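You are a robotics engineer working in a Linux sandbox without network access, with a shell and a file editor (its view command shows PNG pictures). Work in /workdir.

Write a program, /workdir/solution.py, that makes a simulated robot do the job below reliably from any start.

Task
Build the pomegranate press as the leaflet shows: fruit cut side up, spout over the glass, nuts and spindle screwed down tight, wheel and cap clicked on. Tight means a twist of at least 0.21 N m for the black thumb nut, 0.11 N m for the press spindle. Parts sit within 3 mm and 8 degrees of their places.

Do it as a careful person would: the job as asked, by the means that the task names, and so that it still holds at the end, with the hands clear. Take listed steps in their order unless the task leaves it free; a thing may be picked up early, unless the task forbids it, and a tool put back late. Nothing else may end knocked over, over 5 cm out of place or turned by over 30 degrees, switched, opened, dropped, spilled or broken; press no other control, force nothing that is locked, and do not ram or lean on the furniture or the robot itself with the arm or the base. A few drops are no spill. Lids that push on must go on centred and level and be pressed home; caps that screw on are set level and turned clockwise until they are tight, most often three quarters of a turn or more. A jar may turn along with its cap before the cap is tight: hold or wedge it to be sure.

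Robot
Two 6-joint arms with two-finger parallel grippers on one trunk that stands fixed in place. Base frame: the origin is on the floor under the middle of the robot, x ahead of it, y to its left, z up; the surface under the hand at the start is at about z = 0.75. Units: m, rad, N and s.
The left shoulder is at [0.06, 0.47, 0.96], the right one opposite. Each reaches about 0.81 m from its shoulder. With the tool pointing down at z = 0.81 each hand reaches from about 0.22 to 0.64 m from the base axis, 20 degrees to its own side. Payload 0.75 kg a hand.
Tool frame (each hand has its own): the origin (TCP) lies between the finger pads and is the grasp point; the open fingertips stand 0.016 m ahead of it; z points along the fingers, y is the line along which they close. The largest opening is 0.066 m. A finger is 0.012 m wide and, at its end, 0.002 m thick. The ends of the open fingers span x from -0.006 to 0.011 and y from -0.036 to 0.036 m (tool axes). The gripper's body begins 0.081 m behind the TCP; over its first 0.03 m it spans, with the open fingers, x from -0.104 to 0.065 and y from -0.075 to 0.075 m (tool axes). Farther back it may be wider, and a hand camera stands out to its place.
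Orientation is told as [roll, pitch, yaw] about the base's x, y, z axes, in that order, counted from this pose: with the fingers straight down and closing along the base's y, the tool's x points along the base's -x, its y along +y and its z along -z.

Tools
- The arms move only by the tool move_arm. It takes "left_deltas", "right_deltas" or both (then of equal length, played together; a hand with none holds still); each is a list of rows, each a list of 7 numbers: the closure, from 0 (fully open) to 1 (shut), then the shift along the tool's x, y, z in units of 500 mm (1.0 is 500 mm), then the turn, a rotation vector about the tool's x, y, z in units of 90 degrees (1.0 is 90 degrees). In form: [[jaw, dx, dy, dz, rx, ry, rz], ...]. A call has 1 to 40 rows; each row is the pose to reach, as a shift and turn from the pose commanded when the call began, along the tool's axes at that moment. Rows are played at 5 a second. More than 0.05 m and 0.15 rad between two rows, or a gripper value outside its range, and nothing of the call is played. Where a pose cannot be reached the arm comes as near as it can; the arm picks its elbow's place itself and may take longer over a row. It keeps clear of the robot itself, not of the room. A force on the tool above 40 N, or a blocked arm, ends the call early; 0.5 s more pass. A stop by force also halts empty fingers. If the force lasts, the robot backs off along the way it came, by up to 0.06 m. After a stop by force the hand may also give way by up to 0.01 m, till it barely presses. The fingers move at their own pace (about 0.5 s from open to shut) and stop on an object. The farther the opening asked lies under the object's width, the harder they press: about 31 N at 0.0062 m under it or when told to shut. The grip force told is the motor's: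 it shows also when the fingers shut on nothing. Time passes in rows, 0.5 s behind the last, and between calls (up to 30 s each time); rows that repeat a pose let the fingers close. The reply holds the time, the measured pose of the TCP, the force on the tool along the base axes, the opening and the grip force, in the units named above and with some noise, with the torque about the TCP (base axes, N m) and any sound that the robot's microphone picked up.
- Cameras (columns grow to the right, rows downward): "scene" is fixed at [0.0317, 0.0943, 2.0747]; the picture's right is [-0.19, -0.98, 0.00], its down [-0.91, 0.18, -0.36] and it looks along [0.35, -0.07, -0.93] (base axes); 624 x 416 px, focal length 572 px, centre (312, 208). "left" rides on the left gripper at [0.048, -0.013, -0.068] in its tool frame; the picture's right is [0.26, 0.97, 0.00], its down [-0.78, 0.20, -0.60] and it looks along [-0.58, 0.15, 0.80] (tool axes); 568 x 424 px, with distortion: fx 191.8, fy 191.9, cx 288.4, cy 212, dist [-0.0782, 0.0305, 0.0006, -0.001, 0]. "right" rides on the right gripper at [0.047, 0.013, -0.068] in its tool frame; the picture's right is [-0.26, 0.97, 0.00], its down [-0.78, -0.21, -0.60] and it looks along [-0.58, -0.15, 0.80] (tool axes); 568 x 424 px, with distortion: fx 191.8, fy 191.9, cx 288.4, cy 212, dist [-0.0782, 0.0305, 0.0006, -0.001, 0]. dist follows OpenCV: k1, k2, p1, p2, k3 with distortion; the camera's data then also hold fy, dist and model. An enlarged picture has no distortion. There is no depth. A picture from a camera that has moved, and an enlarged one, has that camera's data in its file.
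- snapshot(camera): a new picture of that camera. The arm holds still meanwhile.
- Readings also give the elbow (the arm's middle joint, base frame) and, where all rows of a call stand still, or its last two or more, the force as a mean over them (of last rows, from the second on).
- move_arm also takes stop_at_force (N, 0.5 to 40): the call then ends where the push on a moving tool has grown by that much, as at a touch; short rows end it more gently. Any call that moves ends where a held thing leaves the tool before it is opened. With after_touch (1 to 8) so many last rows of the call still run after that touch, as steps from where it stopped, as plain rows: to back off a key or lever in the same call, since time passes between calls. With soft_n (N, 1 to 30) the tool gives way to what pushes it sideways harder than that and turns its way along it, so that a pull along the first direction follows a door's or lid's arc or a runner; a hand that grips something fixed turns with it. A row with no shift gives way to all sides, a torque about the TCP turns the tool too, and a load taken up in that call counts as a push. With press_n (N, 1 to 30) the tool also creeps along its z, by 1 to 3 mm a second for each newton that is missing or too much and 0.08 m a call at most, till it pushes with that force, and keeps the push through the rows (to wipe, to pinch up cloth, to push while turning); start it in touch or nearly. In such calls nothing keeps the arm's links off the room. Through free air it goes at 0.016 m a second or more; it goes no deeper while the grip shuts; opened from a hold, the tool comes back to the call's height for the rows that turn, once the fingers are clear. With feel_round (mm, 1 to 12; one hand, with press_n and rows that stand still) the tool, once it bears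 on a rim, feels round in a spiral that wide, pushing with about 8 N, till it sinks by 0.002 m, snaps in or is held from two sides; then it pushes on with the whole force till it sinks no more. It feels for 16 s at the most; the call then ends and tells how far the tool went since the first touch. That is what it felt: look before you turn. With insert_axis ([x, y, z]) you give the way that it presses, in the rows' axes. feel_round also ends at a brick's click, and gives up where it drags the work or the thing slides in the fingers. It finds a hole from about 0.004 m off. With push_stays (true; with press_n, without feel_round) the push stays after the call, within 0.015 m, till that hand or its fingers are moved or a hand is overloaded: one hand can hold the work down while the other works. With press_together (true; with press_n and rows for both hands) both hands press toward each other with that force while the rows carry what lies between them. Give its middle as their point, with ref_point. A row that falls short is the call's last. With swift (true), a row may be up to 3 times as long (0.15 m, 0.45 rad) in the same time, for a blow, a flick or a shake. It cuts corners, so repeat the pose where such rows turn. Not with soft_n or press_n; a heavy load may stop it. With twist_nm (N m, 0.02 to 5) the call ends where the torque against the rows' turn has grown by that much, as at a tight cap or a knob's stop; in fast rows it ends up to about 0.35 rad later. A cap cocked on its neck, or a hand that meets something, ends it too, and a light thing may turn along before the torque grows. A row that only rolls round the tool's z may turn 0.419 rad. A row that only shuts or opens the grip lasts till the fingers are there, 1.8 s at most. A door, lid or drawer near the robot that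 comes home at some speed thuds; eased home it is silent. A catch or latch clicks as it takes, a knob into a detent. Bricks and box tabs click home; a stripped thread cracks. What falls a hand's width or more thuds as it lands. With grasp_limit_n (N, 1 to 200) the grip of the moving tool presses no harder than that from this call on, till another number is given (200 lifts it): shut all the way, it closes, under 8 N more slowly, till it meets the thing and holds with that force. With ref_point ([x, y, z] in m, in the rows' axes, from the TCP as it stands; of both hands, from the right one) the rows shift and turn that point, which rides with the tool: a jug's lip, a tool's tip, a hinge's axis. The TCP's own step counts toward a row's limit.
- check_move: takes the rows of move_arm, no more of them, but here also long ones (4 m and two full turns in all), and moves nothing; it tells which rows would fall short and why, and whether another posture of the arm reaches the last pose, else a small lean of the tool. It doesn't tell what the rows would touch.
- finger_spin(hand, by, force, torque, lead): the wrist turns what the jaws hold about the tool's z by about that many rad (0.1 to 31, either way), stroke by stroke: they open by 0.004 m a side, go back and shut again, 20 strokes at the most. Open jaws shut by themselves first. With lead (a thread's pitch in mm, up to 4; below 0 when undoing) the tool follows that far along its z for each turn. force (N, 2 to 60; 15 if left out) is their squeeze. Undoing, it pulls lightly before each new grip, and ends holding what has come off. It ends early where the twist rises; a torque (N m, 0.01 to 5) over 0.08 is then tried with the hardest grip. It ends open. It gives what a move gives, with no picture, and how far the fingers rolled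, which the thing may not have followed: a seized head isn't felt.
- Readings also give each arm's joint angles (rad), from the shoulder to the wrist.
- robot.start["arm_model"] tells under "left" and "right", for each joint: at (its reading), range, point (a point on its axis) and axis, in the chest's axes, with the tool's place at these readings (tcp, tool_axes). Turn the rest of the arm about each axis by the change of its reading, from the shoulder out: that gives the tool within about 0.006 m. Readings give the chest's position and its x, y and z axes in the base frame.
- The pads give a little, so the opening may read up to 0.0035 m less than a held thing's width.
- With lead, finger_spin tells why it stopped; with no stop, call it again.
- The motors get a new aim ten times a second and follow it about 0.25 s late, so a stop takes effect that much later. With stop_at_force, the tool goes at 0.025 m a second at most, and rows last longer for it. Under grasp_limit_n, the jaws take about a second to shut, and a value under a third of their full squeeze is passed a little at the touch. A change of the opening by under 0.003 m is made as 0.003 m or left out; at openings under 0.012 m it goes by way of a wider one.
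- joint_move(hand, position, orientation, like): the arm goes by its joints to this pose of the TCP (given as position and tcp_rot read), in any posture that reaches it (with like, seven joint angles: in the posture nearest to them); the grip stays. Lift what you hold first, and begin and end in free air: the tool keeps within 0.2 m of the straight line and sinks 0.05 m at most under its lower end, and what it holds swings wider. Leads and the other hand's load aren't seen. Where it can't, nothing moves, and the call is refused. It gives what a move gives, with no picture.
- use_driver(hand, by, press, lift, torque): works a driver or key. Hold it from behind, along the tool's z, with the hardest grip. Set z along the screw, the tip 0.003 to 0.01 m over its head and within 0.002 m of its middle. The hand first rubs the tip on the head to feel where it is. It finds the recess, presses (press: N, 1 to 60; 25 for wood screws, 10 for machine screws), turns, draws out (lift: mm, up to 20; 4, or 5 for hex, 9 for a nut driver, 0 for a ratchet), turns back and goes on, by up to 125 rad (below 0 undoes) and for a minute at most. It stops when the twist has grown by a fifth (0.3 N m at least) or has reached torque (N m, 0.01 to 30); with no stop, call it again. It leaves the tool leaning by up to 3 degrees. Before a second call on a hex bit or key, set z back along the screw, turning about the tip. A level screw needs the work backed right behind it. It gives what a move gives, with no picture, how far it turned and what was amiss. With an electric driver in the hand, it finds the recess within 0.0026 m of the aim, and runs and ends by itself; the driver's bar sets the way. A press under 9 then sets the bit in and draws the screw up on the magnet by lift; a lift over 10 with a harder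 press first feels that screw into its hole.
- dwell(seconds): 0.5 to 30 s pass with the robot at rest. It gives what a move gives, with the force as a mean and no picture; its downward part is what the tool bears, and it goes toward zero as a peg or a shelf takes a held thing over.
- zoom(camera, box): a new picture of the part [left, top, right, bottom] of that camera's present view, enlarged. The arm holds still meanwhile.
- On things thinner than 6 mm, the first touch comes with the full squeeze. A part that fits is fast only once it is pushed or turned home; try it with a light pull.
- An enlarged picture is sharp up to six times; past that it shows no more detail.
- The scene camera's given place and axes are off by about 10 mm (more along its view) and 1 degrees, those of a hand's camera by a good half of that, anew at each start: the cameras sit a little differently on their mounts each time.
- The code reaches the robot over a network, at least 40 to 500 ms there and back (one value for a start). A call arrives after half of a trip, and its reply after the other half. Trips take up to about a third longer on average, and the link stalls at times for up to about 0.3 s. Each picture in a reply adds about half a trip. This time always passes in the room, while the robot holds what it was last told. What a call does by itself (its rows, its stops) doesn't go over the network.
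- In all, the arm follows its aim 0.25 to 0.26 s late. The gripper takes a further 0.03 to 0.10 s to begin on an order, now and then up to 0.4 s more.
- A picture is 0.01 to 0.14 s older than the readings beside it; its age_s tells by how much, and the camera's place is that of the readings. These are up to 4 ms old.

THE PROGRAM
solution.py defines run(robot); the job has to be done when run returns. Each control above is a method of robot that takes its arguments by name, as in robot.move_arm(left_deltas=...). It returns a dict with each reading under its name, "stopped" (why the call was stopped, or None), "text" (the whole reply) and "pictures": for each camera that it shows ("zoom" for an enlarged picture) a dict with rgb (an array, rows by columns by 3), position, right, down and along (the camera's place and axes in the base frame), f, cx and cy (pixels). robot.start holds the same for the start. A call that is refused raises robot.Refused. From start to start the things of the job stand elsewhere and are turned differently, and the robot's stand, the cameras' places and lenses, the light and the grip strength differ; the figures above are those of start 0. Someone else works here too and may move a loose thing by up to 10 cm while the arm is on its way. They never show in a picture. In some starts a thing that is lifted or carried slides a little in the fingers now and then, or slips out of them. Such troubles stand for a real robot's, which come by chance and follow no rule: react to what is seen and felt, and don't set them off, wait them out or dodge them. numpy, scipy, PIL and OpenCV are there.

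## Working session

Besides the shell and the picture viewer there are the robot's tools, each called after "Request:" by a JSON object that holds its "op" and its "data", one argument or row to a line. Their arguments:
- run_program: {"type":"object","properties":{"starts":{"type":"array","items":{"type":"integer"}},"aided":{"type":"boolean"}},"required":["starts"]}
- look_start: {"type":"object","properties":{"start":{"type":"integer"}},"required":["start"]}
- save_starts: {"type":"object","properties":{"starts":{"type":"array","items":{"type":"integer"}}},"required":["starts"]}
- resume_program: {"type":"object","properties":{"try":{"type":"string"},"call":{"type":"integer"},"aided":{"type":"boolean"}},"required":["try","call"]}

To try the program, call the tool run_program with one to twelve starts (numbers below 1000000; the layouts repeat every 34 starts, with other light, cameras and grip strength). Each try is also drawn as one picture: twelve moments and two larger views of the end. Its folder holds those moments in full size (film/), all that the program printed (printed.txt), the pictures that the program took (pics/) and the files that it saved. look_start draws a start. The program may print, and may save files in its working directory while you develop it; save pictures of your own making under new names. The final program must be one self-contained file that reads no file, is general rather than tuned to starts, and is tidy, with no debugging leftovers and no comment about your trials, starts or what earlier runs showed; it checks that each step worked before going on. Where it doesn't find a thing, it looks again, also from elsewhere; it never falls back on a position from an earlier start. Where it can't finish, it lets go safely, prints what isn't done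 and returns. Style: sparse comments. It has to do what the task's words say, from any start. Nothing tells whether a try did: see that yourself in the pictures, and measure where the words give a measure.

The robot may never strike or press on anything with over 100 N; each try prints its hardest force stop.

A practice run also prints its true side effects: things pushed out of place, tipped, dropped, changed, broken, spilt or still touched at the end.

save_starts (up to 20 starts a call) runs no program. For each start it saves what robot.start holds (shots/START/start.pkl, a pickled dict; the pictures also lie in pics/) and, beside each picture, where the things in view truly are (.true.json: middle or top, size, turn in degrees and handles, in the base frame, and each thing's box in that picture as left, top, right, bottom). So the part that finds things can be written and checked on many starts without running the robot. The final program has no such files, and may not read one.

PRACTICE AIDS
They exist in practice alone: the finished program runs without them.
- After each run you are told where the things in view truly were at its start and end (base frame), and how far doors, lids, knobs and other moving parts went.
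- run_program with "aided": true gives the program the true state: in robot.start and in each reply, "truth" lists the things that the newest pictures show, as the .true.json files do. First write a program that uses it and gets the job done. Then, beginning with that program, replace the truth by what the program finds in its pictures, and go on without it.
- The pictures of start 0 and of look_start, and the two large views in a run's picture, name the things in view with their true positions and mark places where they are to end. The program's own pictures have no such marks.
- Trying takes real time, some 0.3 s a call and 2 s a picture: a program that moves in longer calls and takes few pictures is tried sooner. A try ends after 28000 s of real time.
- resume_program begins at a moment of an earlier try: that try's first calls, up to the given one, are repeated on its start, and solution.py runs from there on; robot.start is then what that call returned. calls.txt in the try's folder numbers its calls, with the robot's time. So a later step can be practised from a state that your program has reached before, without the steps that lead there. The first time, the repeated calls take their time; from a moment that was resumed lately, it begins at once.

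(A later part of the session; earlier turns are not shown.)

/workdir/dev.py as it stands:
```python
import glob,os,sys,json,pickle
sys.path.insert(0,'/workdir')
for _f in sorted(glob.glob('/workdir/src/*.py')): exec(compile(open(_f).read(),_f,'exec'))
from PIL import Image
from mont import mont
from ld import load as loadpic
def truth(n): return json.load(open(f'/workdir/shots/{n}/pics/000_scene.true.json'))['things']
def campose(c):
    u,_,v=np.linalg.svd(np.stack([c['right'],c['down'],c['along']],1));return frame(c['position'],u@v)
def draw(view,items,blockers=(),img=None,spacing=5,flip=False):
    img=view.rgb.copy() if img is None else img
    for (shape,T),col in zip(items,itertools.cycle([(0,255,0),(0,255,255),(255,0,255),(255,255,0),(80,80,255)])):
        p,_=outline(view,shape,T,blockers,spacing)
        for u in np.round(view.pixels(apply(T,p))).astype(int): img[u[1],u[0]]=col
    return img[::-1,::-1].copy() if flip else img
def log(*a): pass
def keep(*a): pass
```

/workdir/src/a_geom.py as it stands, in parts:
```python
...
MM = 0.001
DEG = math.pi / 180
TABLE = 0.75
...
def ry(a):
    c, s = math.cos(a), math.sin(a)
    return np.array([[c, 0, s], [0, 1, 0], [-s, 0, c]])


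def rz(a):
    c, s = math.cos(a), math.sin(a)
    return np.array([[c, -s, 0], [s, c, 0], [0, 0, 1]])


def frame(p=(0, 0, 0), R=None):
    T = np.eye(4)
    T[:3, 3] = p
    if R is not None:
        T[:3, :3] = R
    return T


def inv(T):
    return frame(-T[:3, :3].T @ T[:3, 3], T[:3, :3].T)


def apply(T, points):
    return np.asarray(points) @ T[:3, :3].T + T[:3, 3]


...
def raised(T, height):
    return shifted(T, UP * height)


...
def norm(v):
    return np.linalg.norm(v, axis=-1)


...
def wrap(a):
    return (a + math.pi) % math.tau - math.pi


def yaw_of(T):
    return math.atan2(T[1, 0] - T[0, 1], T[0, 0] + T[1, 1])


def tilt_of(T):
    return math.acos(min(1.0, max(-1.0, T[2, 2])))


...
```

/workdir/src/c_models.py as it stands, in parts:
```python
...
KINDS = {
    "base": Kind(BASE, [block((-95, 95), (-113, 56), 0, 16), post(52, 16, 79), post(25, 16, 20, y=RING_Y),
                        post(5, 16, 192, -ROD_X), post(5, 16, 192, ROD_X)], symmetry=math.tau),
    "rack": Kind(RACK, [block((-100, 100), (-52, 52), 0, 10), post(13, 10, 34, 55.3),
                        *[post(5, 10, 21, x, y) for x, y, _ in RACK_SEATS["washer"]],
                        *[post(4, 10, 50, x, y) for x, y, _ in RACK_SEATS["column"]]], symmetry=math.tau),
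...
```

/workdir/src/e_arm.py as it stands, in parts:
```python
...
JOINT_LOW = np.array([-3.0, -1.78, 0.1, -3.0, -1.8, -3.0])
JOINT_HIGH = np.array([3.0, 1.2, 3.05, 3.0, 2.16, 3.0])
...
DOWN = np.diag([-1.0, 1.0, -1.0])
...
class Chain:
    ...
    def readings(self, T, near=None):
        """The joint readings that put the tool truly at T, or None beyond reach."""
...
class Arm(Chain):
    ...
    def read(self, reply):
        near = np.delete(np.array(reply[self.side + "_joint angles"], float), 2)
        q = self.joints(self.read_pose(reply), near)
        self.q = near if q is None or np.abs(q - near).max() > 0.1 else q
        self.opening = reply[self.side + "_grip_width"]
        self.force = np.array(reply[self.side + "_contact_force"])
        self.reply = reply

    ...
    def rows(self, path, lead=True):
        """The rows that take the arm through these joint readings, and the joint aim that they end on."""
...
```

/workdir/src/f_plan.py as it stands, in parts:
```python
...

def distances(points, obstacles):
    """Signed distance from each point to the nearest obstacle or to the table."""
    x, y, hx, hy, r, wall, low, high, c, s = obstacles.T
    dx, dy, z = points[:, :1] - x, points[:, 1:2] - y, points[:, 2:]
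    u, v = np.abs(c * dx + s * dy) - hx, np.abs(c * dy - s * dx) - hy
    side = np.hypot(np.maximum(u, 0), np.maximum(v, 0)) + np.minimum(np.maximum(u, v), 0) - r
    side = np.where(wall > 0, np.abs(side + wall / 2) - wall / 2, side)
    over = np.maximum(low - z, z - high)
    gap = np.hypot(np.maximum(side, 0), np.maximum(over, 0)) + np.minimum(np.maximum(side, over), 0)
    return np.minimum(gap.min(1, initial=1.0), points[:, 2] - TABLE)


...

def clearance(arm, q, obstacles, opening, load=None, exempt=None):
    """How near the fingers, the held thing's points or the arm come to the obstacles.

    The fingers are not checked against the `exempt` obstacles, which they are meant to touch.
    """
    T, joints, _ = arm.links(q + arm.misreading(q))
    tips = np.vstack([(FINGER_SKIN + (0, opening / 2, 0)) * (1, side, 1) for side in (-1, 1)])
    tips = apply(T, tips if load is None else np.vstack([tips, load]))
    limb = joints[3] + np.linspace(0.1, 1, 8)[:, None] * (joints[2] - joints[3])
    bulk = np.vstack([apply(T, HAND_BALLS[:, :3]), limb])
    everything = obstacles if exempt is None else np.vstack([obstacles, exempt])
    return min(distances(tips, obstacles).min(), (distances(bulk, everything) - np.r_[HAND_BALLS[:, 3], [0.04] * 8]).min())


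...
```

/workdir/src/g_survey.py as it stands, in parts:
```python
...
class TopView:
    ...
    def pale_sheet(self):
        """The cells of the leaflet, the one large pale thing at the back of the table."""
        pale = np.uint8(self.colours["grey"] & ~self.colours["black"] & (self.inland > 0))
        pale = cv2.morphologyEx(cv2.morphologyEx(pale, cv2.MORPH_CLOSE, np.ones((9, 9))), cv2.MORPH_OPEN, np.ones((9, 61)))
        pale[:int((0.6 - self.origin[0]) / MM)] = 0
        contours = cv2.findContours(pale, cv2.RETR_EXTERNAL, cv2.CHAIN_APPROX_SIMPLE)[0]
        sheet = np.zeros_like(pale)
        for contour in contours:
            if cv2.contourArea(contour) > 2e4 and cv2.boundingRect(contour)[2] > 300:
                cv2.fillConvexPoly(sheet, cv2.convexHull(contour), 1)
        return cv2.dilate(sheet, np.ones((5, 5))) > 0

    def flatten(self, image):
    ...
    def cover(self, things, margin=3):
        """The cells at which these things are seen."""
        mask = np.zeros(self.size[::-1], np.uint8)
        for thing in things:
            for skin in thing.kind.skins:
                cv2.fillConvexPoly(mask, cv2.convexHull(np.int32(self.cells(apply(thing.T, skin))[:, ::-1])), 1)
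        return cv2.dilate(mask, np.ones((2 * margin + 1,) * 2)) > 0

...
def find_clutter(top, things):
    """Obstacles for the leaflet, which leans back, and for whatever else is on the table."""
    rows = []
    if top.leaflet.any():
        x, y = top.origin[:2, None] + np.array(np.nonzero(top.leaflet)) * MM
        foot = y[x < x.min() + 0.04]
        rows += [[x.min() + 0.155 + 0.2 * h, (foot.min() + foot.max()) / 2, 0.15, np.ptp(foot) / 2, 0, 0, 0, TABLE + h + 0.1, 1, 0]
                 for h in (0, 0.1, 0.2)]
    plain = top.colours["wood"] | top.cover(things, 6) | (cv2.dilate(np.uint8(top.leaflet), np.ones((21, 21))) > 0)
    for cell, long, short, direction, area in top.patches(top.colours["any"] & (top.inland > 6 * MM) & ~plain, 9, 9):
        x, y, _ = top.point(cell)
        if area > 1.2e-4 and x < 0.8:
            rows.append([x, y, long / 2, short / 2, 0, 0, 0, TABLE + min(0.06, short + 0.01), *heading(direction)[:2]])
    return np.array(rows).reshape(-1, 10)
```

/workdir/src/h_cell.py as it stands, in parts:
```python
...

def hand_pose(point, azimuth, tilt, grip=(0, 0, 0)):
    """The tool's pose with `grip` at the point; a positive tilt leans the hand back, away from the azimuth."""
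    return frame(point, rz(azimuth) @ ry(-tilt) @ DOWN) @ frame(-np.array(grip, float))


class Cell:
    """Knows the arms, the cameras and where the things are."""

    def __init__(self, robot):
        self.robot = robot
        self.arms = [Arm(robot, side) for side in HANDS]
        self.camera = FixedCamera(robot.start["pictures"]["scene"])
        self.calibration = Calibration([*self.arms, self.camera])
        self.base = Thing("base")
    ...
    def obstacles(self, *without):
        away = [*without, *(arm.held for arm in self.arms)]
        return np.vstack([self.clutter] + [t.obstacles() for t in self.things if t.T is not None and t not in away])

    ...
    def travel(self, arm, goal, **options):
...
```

View /workdir/v/a.png

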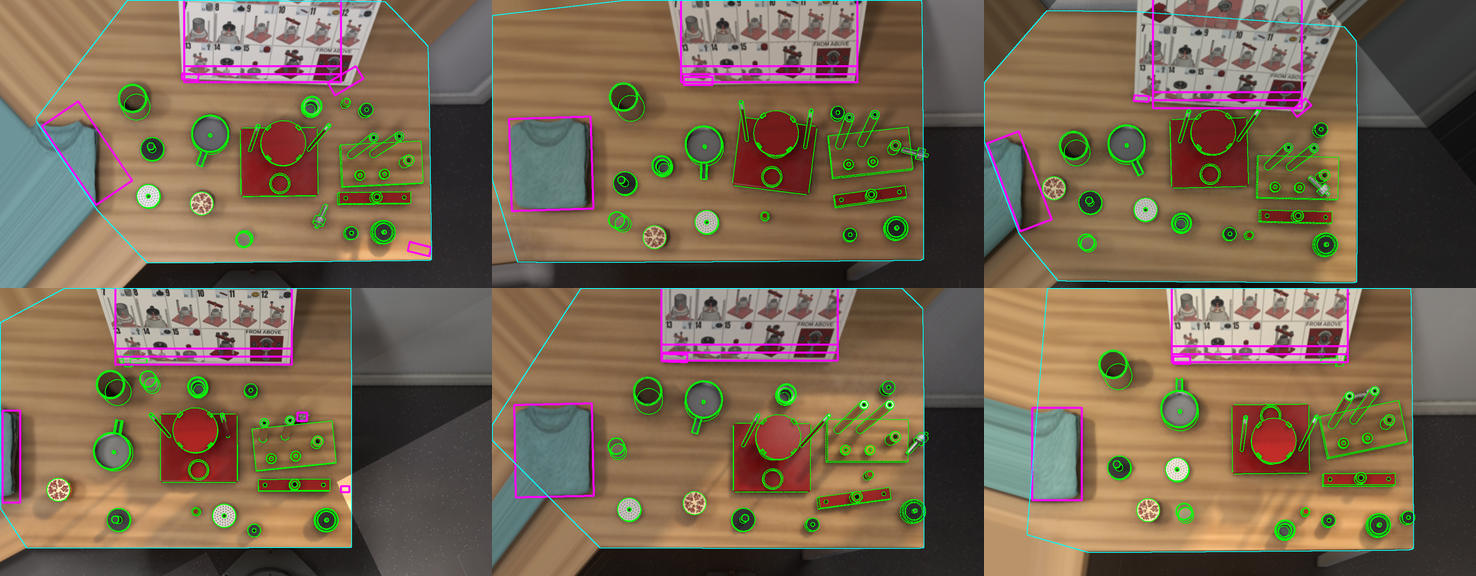

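```bash
cd /workdir && python - <<'EOF'
p='/workdir/src/g_survey.py';s=open(p).read()
s=s.replace('''        pale = cv2.morphologyEx(cv2.morphologyEx(pale, cv2.MORPH_CLOSE, np.ones((9, 9))), cv2.MORPH_OPEN, np.ones((9, 61)))
''','''        pale = cv2.morphologyEx(cv2.morphologyEx(pale, cv2.MORPH_CLOSE, np.ones((5, 5))), cv2.MORPH_OPEN, np.ones((5, 15)))
''')
s=s.replace('''        sheet = np.zeros_like(pale)
        for contour in contours:
            if cv2.contourArea(contour) > 2e4 and cv2.boundingRect(contour)[2] > 300:
                cv2.fillConvexPoly(sheet, cv2.convexHull(contour), 1)
        return cv2.dilate(sheet, np.ones((5, 5))) > 0''','''        sheet = np.zeros_like(pale)
        for contour in contours:
            if cv2.contourArea(contour) > 2e4 and cv2.boundingRect(contour)[2] > 300:
                cv2.fillPoly(sheet, [contour], 1)
        sheet = cv2.morphologyEx(cv2.morphologyEx(sheet, cv2.MORPH_CLOSE, np.ones((3, 91))), cv2.MORPH_OPEN, np.ones((3, 101)))
        return cv2.dilate(sheet, np.ones((7, 15))) > 0''')
a=s.index('    plain = top.colours["wood"]')
s=s[:a]+'''    plain = top.colours["wood"] | (top.rgb[..., 0] > 235) | top.cover(things, 6)
    plain |= cv2.dilate(np.uint8(top.leaflet), np.ones((21, 61))) > 0
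    strange = np.uint8(top.colours["any"] & (top.inland > 6 * MM) & ~plain)
    strange = cv2.morphologyEx(cv2.morphologyEx(strange, cv2.MORPH_CLOSE, np.ones((7, 7))), cv2.MORPH_OPEN, np.ones((11, 11)))
    for row in range(0, int((0.8 - top.origin[0]) / MM), 50):
        for y, x, width, length, _ in cv2.connectedComponentsWithStats(strange[row:row + 50])[2][1:]:
            middle = top.point((row + x + length / 2, y + width / 2))
            rows.append([*middle[:2], length * MM / 2, width * MM / 2, 0, 0, 0, TABLE + min(0.05, width * MM + 0.01), 1, 0])
    return np.array(rows).reshape(-1, 10)
'''
open(p,'w').write(s)
EOF
python t_survey.py | cut -c1-120 | awk '{print $1,$2,$4,$5,$(NF-1)}' | tr '\n' ';'
python - <<'EOF'
p='/workdir/src/b_shapes.py';s=open(p).read()
s+='''

class Posed:
    """A shape set at a pose, as one solid of a larger shape."""

    def __init__(self, shape, T):
        self.shape, self.T, self.corners = shape, T, apply(T, shape.corners)

    def edges(self, eye, step):
        points, tangents = self.shape.edges(apply(inv(self.T), eye), step)
        return apply(self.T, points), tangents @ self.T[:3, :3].T

    def hides(self, points, eye):
        return self.shape.hides(apply(inv(self.T), points), apply(inv(self.T), eye))
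'''
open(p,'w').write(s)

p='/workdir/src/h_cell.py';s=open(p).read()
a=s.index('def hand_pose');b=s.index('class Cell')
s=s[:a]+s[b:]
open(p,'w').write(s)

p='/workdir/src/f_plan.py';s=open(p).read()
s+='''

# ---------------------------------------------------------------- choosing grips

TILTS = np.array([0, -12, 12, -22, 22, -32, 32, -41, 41, -50, 50, -60, 60, -72, 72, -85, 85]) * DEG


def hand_pose(point, azimuth, tilt, grip=(0, 0, 0)):
    """The tool's pose with `grip` at the point; a positive tilt leans the hand back, away from the azimuth."""
    return frame(point, rz(azimuth) @ ry(-tilt) @ DOWN) @ frame(-np.array(grip, float))


def grip_pose(kind, azimuth, tilt, side):
    """The tool's pose in the frame of the thing that it grips."""
    lift = 5 * MM * (abs(math.cos(tilt)) + abs(math.sin(tilt)) - 1) if kind.at < 0.013 else 0
    point = rz(azimuth) @ (0, side * kind.aside, kind.at + lift)
    return hand_pose(point, azimuth, tilt, (2.5 * MM * (tilt != 0), 0, 10.5 * MM))


def azimuths(thing, T, side):
    if thing.name == "crossbar" or tilt_of(T) > 20 * DEG:
        return [0.0, math.pi]
    turns = np.arange(24) * math.tau / 24
    return [a for a in turns if thing.name != "pan" or side * math.cos(a) > -0.7]


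def strain(q):
    """A price for postures near a straight elbow, a straight wrist or the end of a joint's travel."""
    ends = np.minimum(q - JOINT_LOW, JOINT_HIGH - q)[[0, 1, 3, 4, 5]]
    return 2 * math.exp((0.3 - q[2]) / 0.15) + 3 * math.exp(-abs(q[4]) / 0.2) + (q[4] < 0) + np.exp(-ends / 0.1).sum() + 0.1 * q[3] ** 2


class Stances:
    """The ways in which the arms can hold a thing at one pose and raise it straight by `rise`."""

    def __init__(self, thing, T, rise, obstacles):
        self.thing, self.T, self.rise, self.known = thing, T, rise, {}
        self.own = thing.obstacles(T)
        reach = norm(obstacles[:, :2] - T[:2, 3]) - norm(obstacles[:, 2:4]) - obstacles[:, 4]
        self.obstacles = obstacles[reach < 0.4]

    def price(self, arm, grip):
        T = self.T @ grip
        q = arm.readings(T) if abs(T[2, 1]) < 0.35 and T[2, 2] < 0.1 else None
        top = None if q is None else arm.readings(raised(T, self.rise), q)
        if top is None or np.abs(top - q).max() > 1.2:
            return math.inf
        gap = 1.0
        for between in np.linspace(q, top, 2 + int(self.rise / 0.05)):
            gap = min(gap, clearance(arm, between, self.obstacles, self.thing.kind.open, exempt=self.own, floor=False))
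            if gap < 1.5 * MM:
                return math.inf
        lean = math.atan2(-T[2, 0], -T[2, 2])
        return 4 * math.exp(-gap / (5 * MM)) + max(strain(q), strain(top)) + (lean / 0.8) ** 2 + 0.6 * max(lean, 0)

    def options(self, arm, tilt, side):
        key = arm, tilt, side
        if key not in self.known:
            prices = [(self.price(arm, grip_pose(self.thing.kind, a, tilt, side)), a) for a in azimuths(self.thing, self.T, side)]
            self.known[key] = sorted(option for option in prices if option[0] < math.inf)
        return self.known[key]


class Carry:
    """Which arm takes a thing, by which grip, and by how much it turns a round thing on the way."""

    def __init__(self, price, arm, grip, turn):
        self.price, self.arm, self.grip, self.turn = price, arm, grip, turn


def carries(arms, source, target, limit=math.inf):
    """The ways to take a thing from one pose to another in one go, the cheapest first."""
    kind, found = source.thing.kind, []
    for arm, tilt, side in itertools.product(arms, TILTS, (1, -1) if kind.aside else (1,)):
        if (tilt / 0.8) ** 2 > min([limit] + [carry.price + 1.5 for carry in found]):
            continue
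        for (first, a), (second, b) in itertools.product(source.options(arm, tilt, side), target.options(arm, tilt, side)
                                                         if source.options(arm, tilt, side) else ()):
            turn = wrap(b - a)
            if not kind.symmetry or target.any_turn or abs(math.remainder(turn, kind.symmetry)) < 1e-6:
                swing = abs(yaw_of(target.T @ frame(R=rz(turn)) @ inv(source.T))) if tilt_of(source.T) < 0.3 else 0
                found.append(Carry(first + second + 0.1 * swing, arm, (a, tilt, side), turn))
    return sorted(found, key=lambda carry: carry.price)
'''
s=s.replace('''    def __init__(self, thing, T, rise, obstacles):
        self.thing, self.T, self.rise, self.known = thing, T, rise, {}''','''    def __init__(self, thing, T, rise, obstacles, any_turn=False):
        self.thing, self.T, self.rise, self.any_turn, self.known = thing, T, rise, any_turn, {}''')
s=s.replace('''def distances(points, obstacles):''','''def distances(points, obstacles, floor=True):''')
s=s.replace("    return np.minimum(gap.min(1, initial=1.0), points[:, 2] - TABLE)","    return np.minimum(gap.min(1, initial=1.0), points[:, 2] - TABLE if floor else 1.0)")
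s=s.replace("def clearance(arm, q, obstacles, opening, load=None, exempt=None):","def clearance(arm, q, obstacles, opening, load=None, exempt=None, floor=True):")
s=s.replace("min(distances(tips, obstacles).min(),","min(distances(tips, obstacles, floor).min(),")
open(p,'w').write(s)
EOF
python - <<'EOF'
from dev import *
print(grip_pose(KINDS['nut'],0,0.5,1).round(3))
EOF
```

```text
0 13 spindle 4 9;1 13 spindle 4 9;3 13 spindle 4 12;5 13 fruit 7 8;6 13 spindle 2 9;7 13 basket 4 9;10 13 spindle 6 9;12 13 spindle 4 9;13 13 basket 6 9;15 13 spindle 144 11;16 13 spindle 7 9;17 13 spindle 113 9;19 13 spindle 2 9;[[-0.878  0.     0.479 -0.003]
 [ 0.     1.     0.     0.   ]
 [-0.479  0.    -0.878  0.023]
 [ 0.     0.     0.     1.   ]]
```

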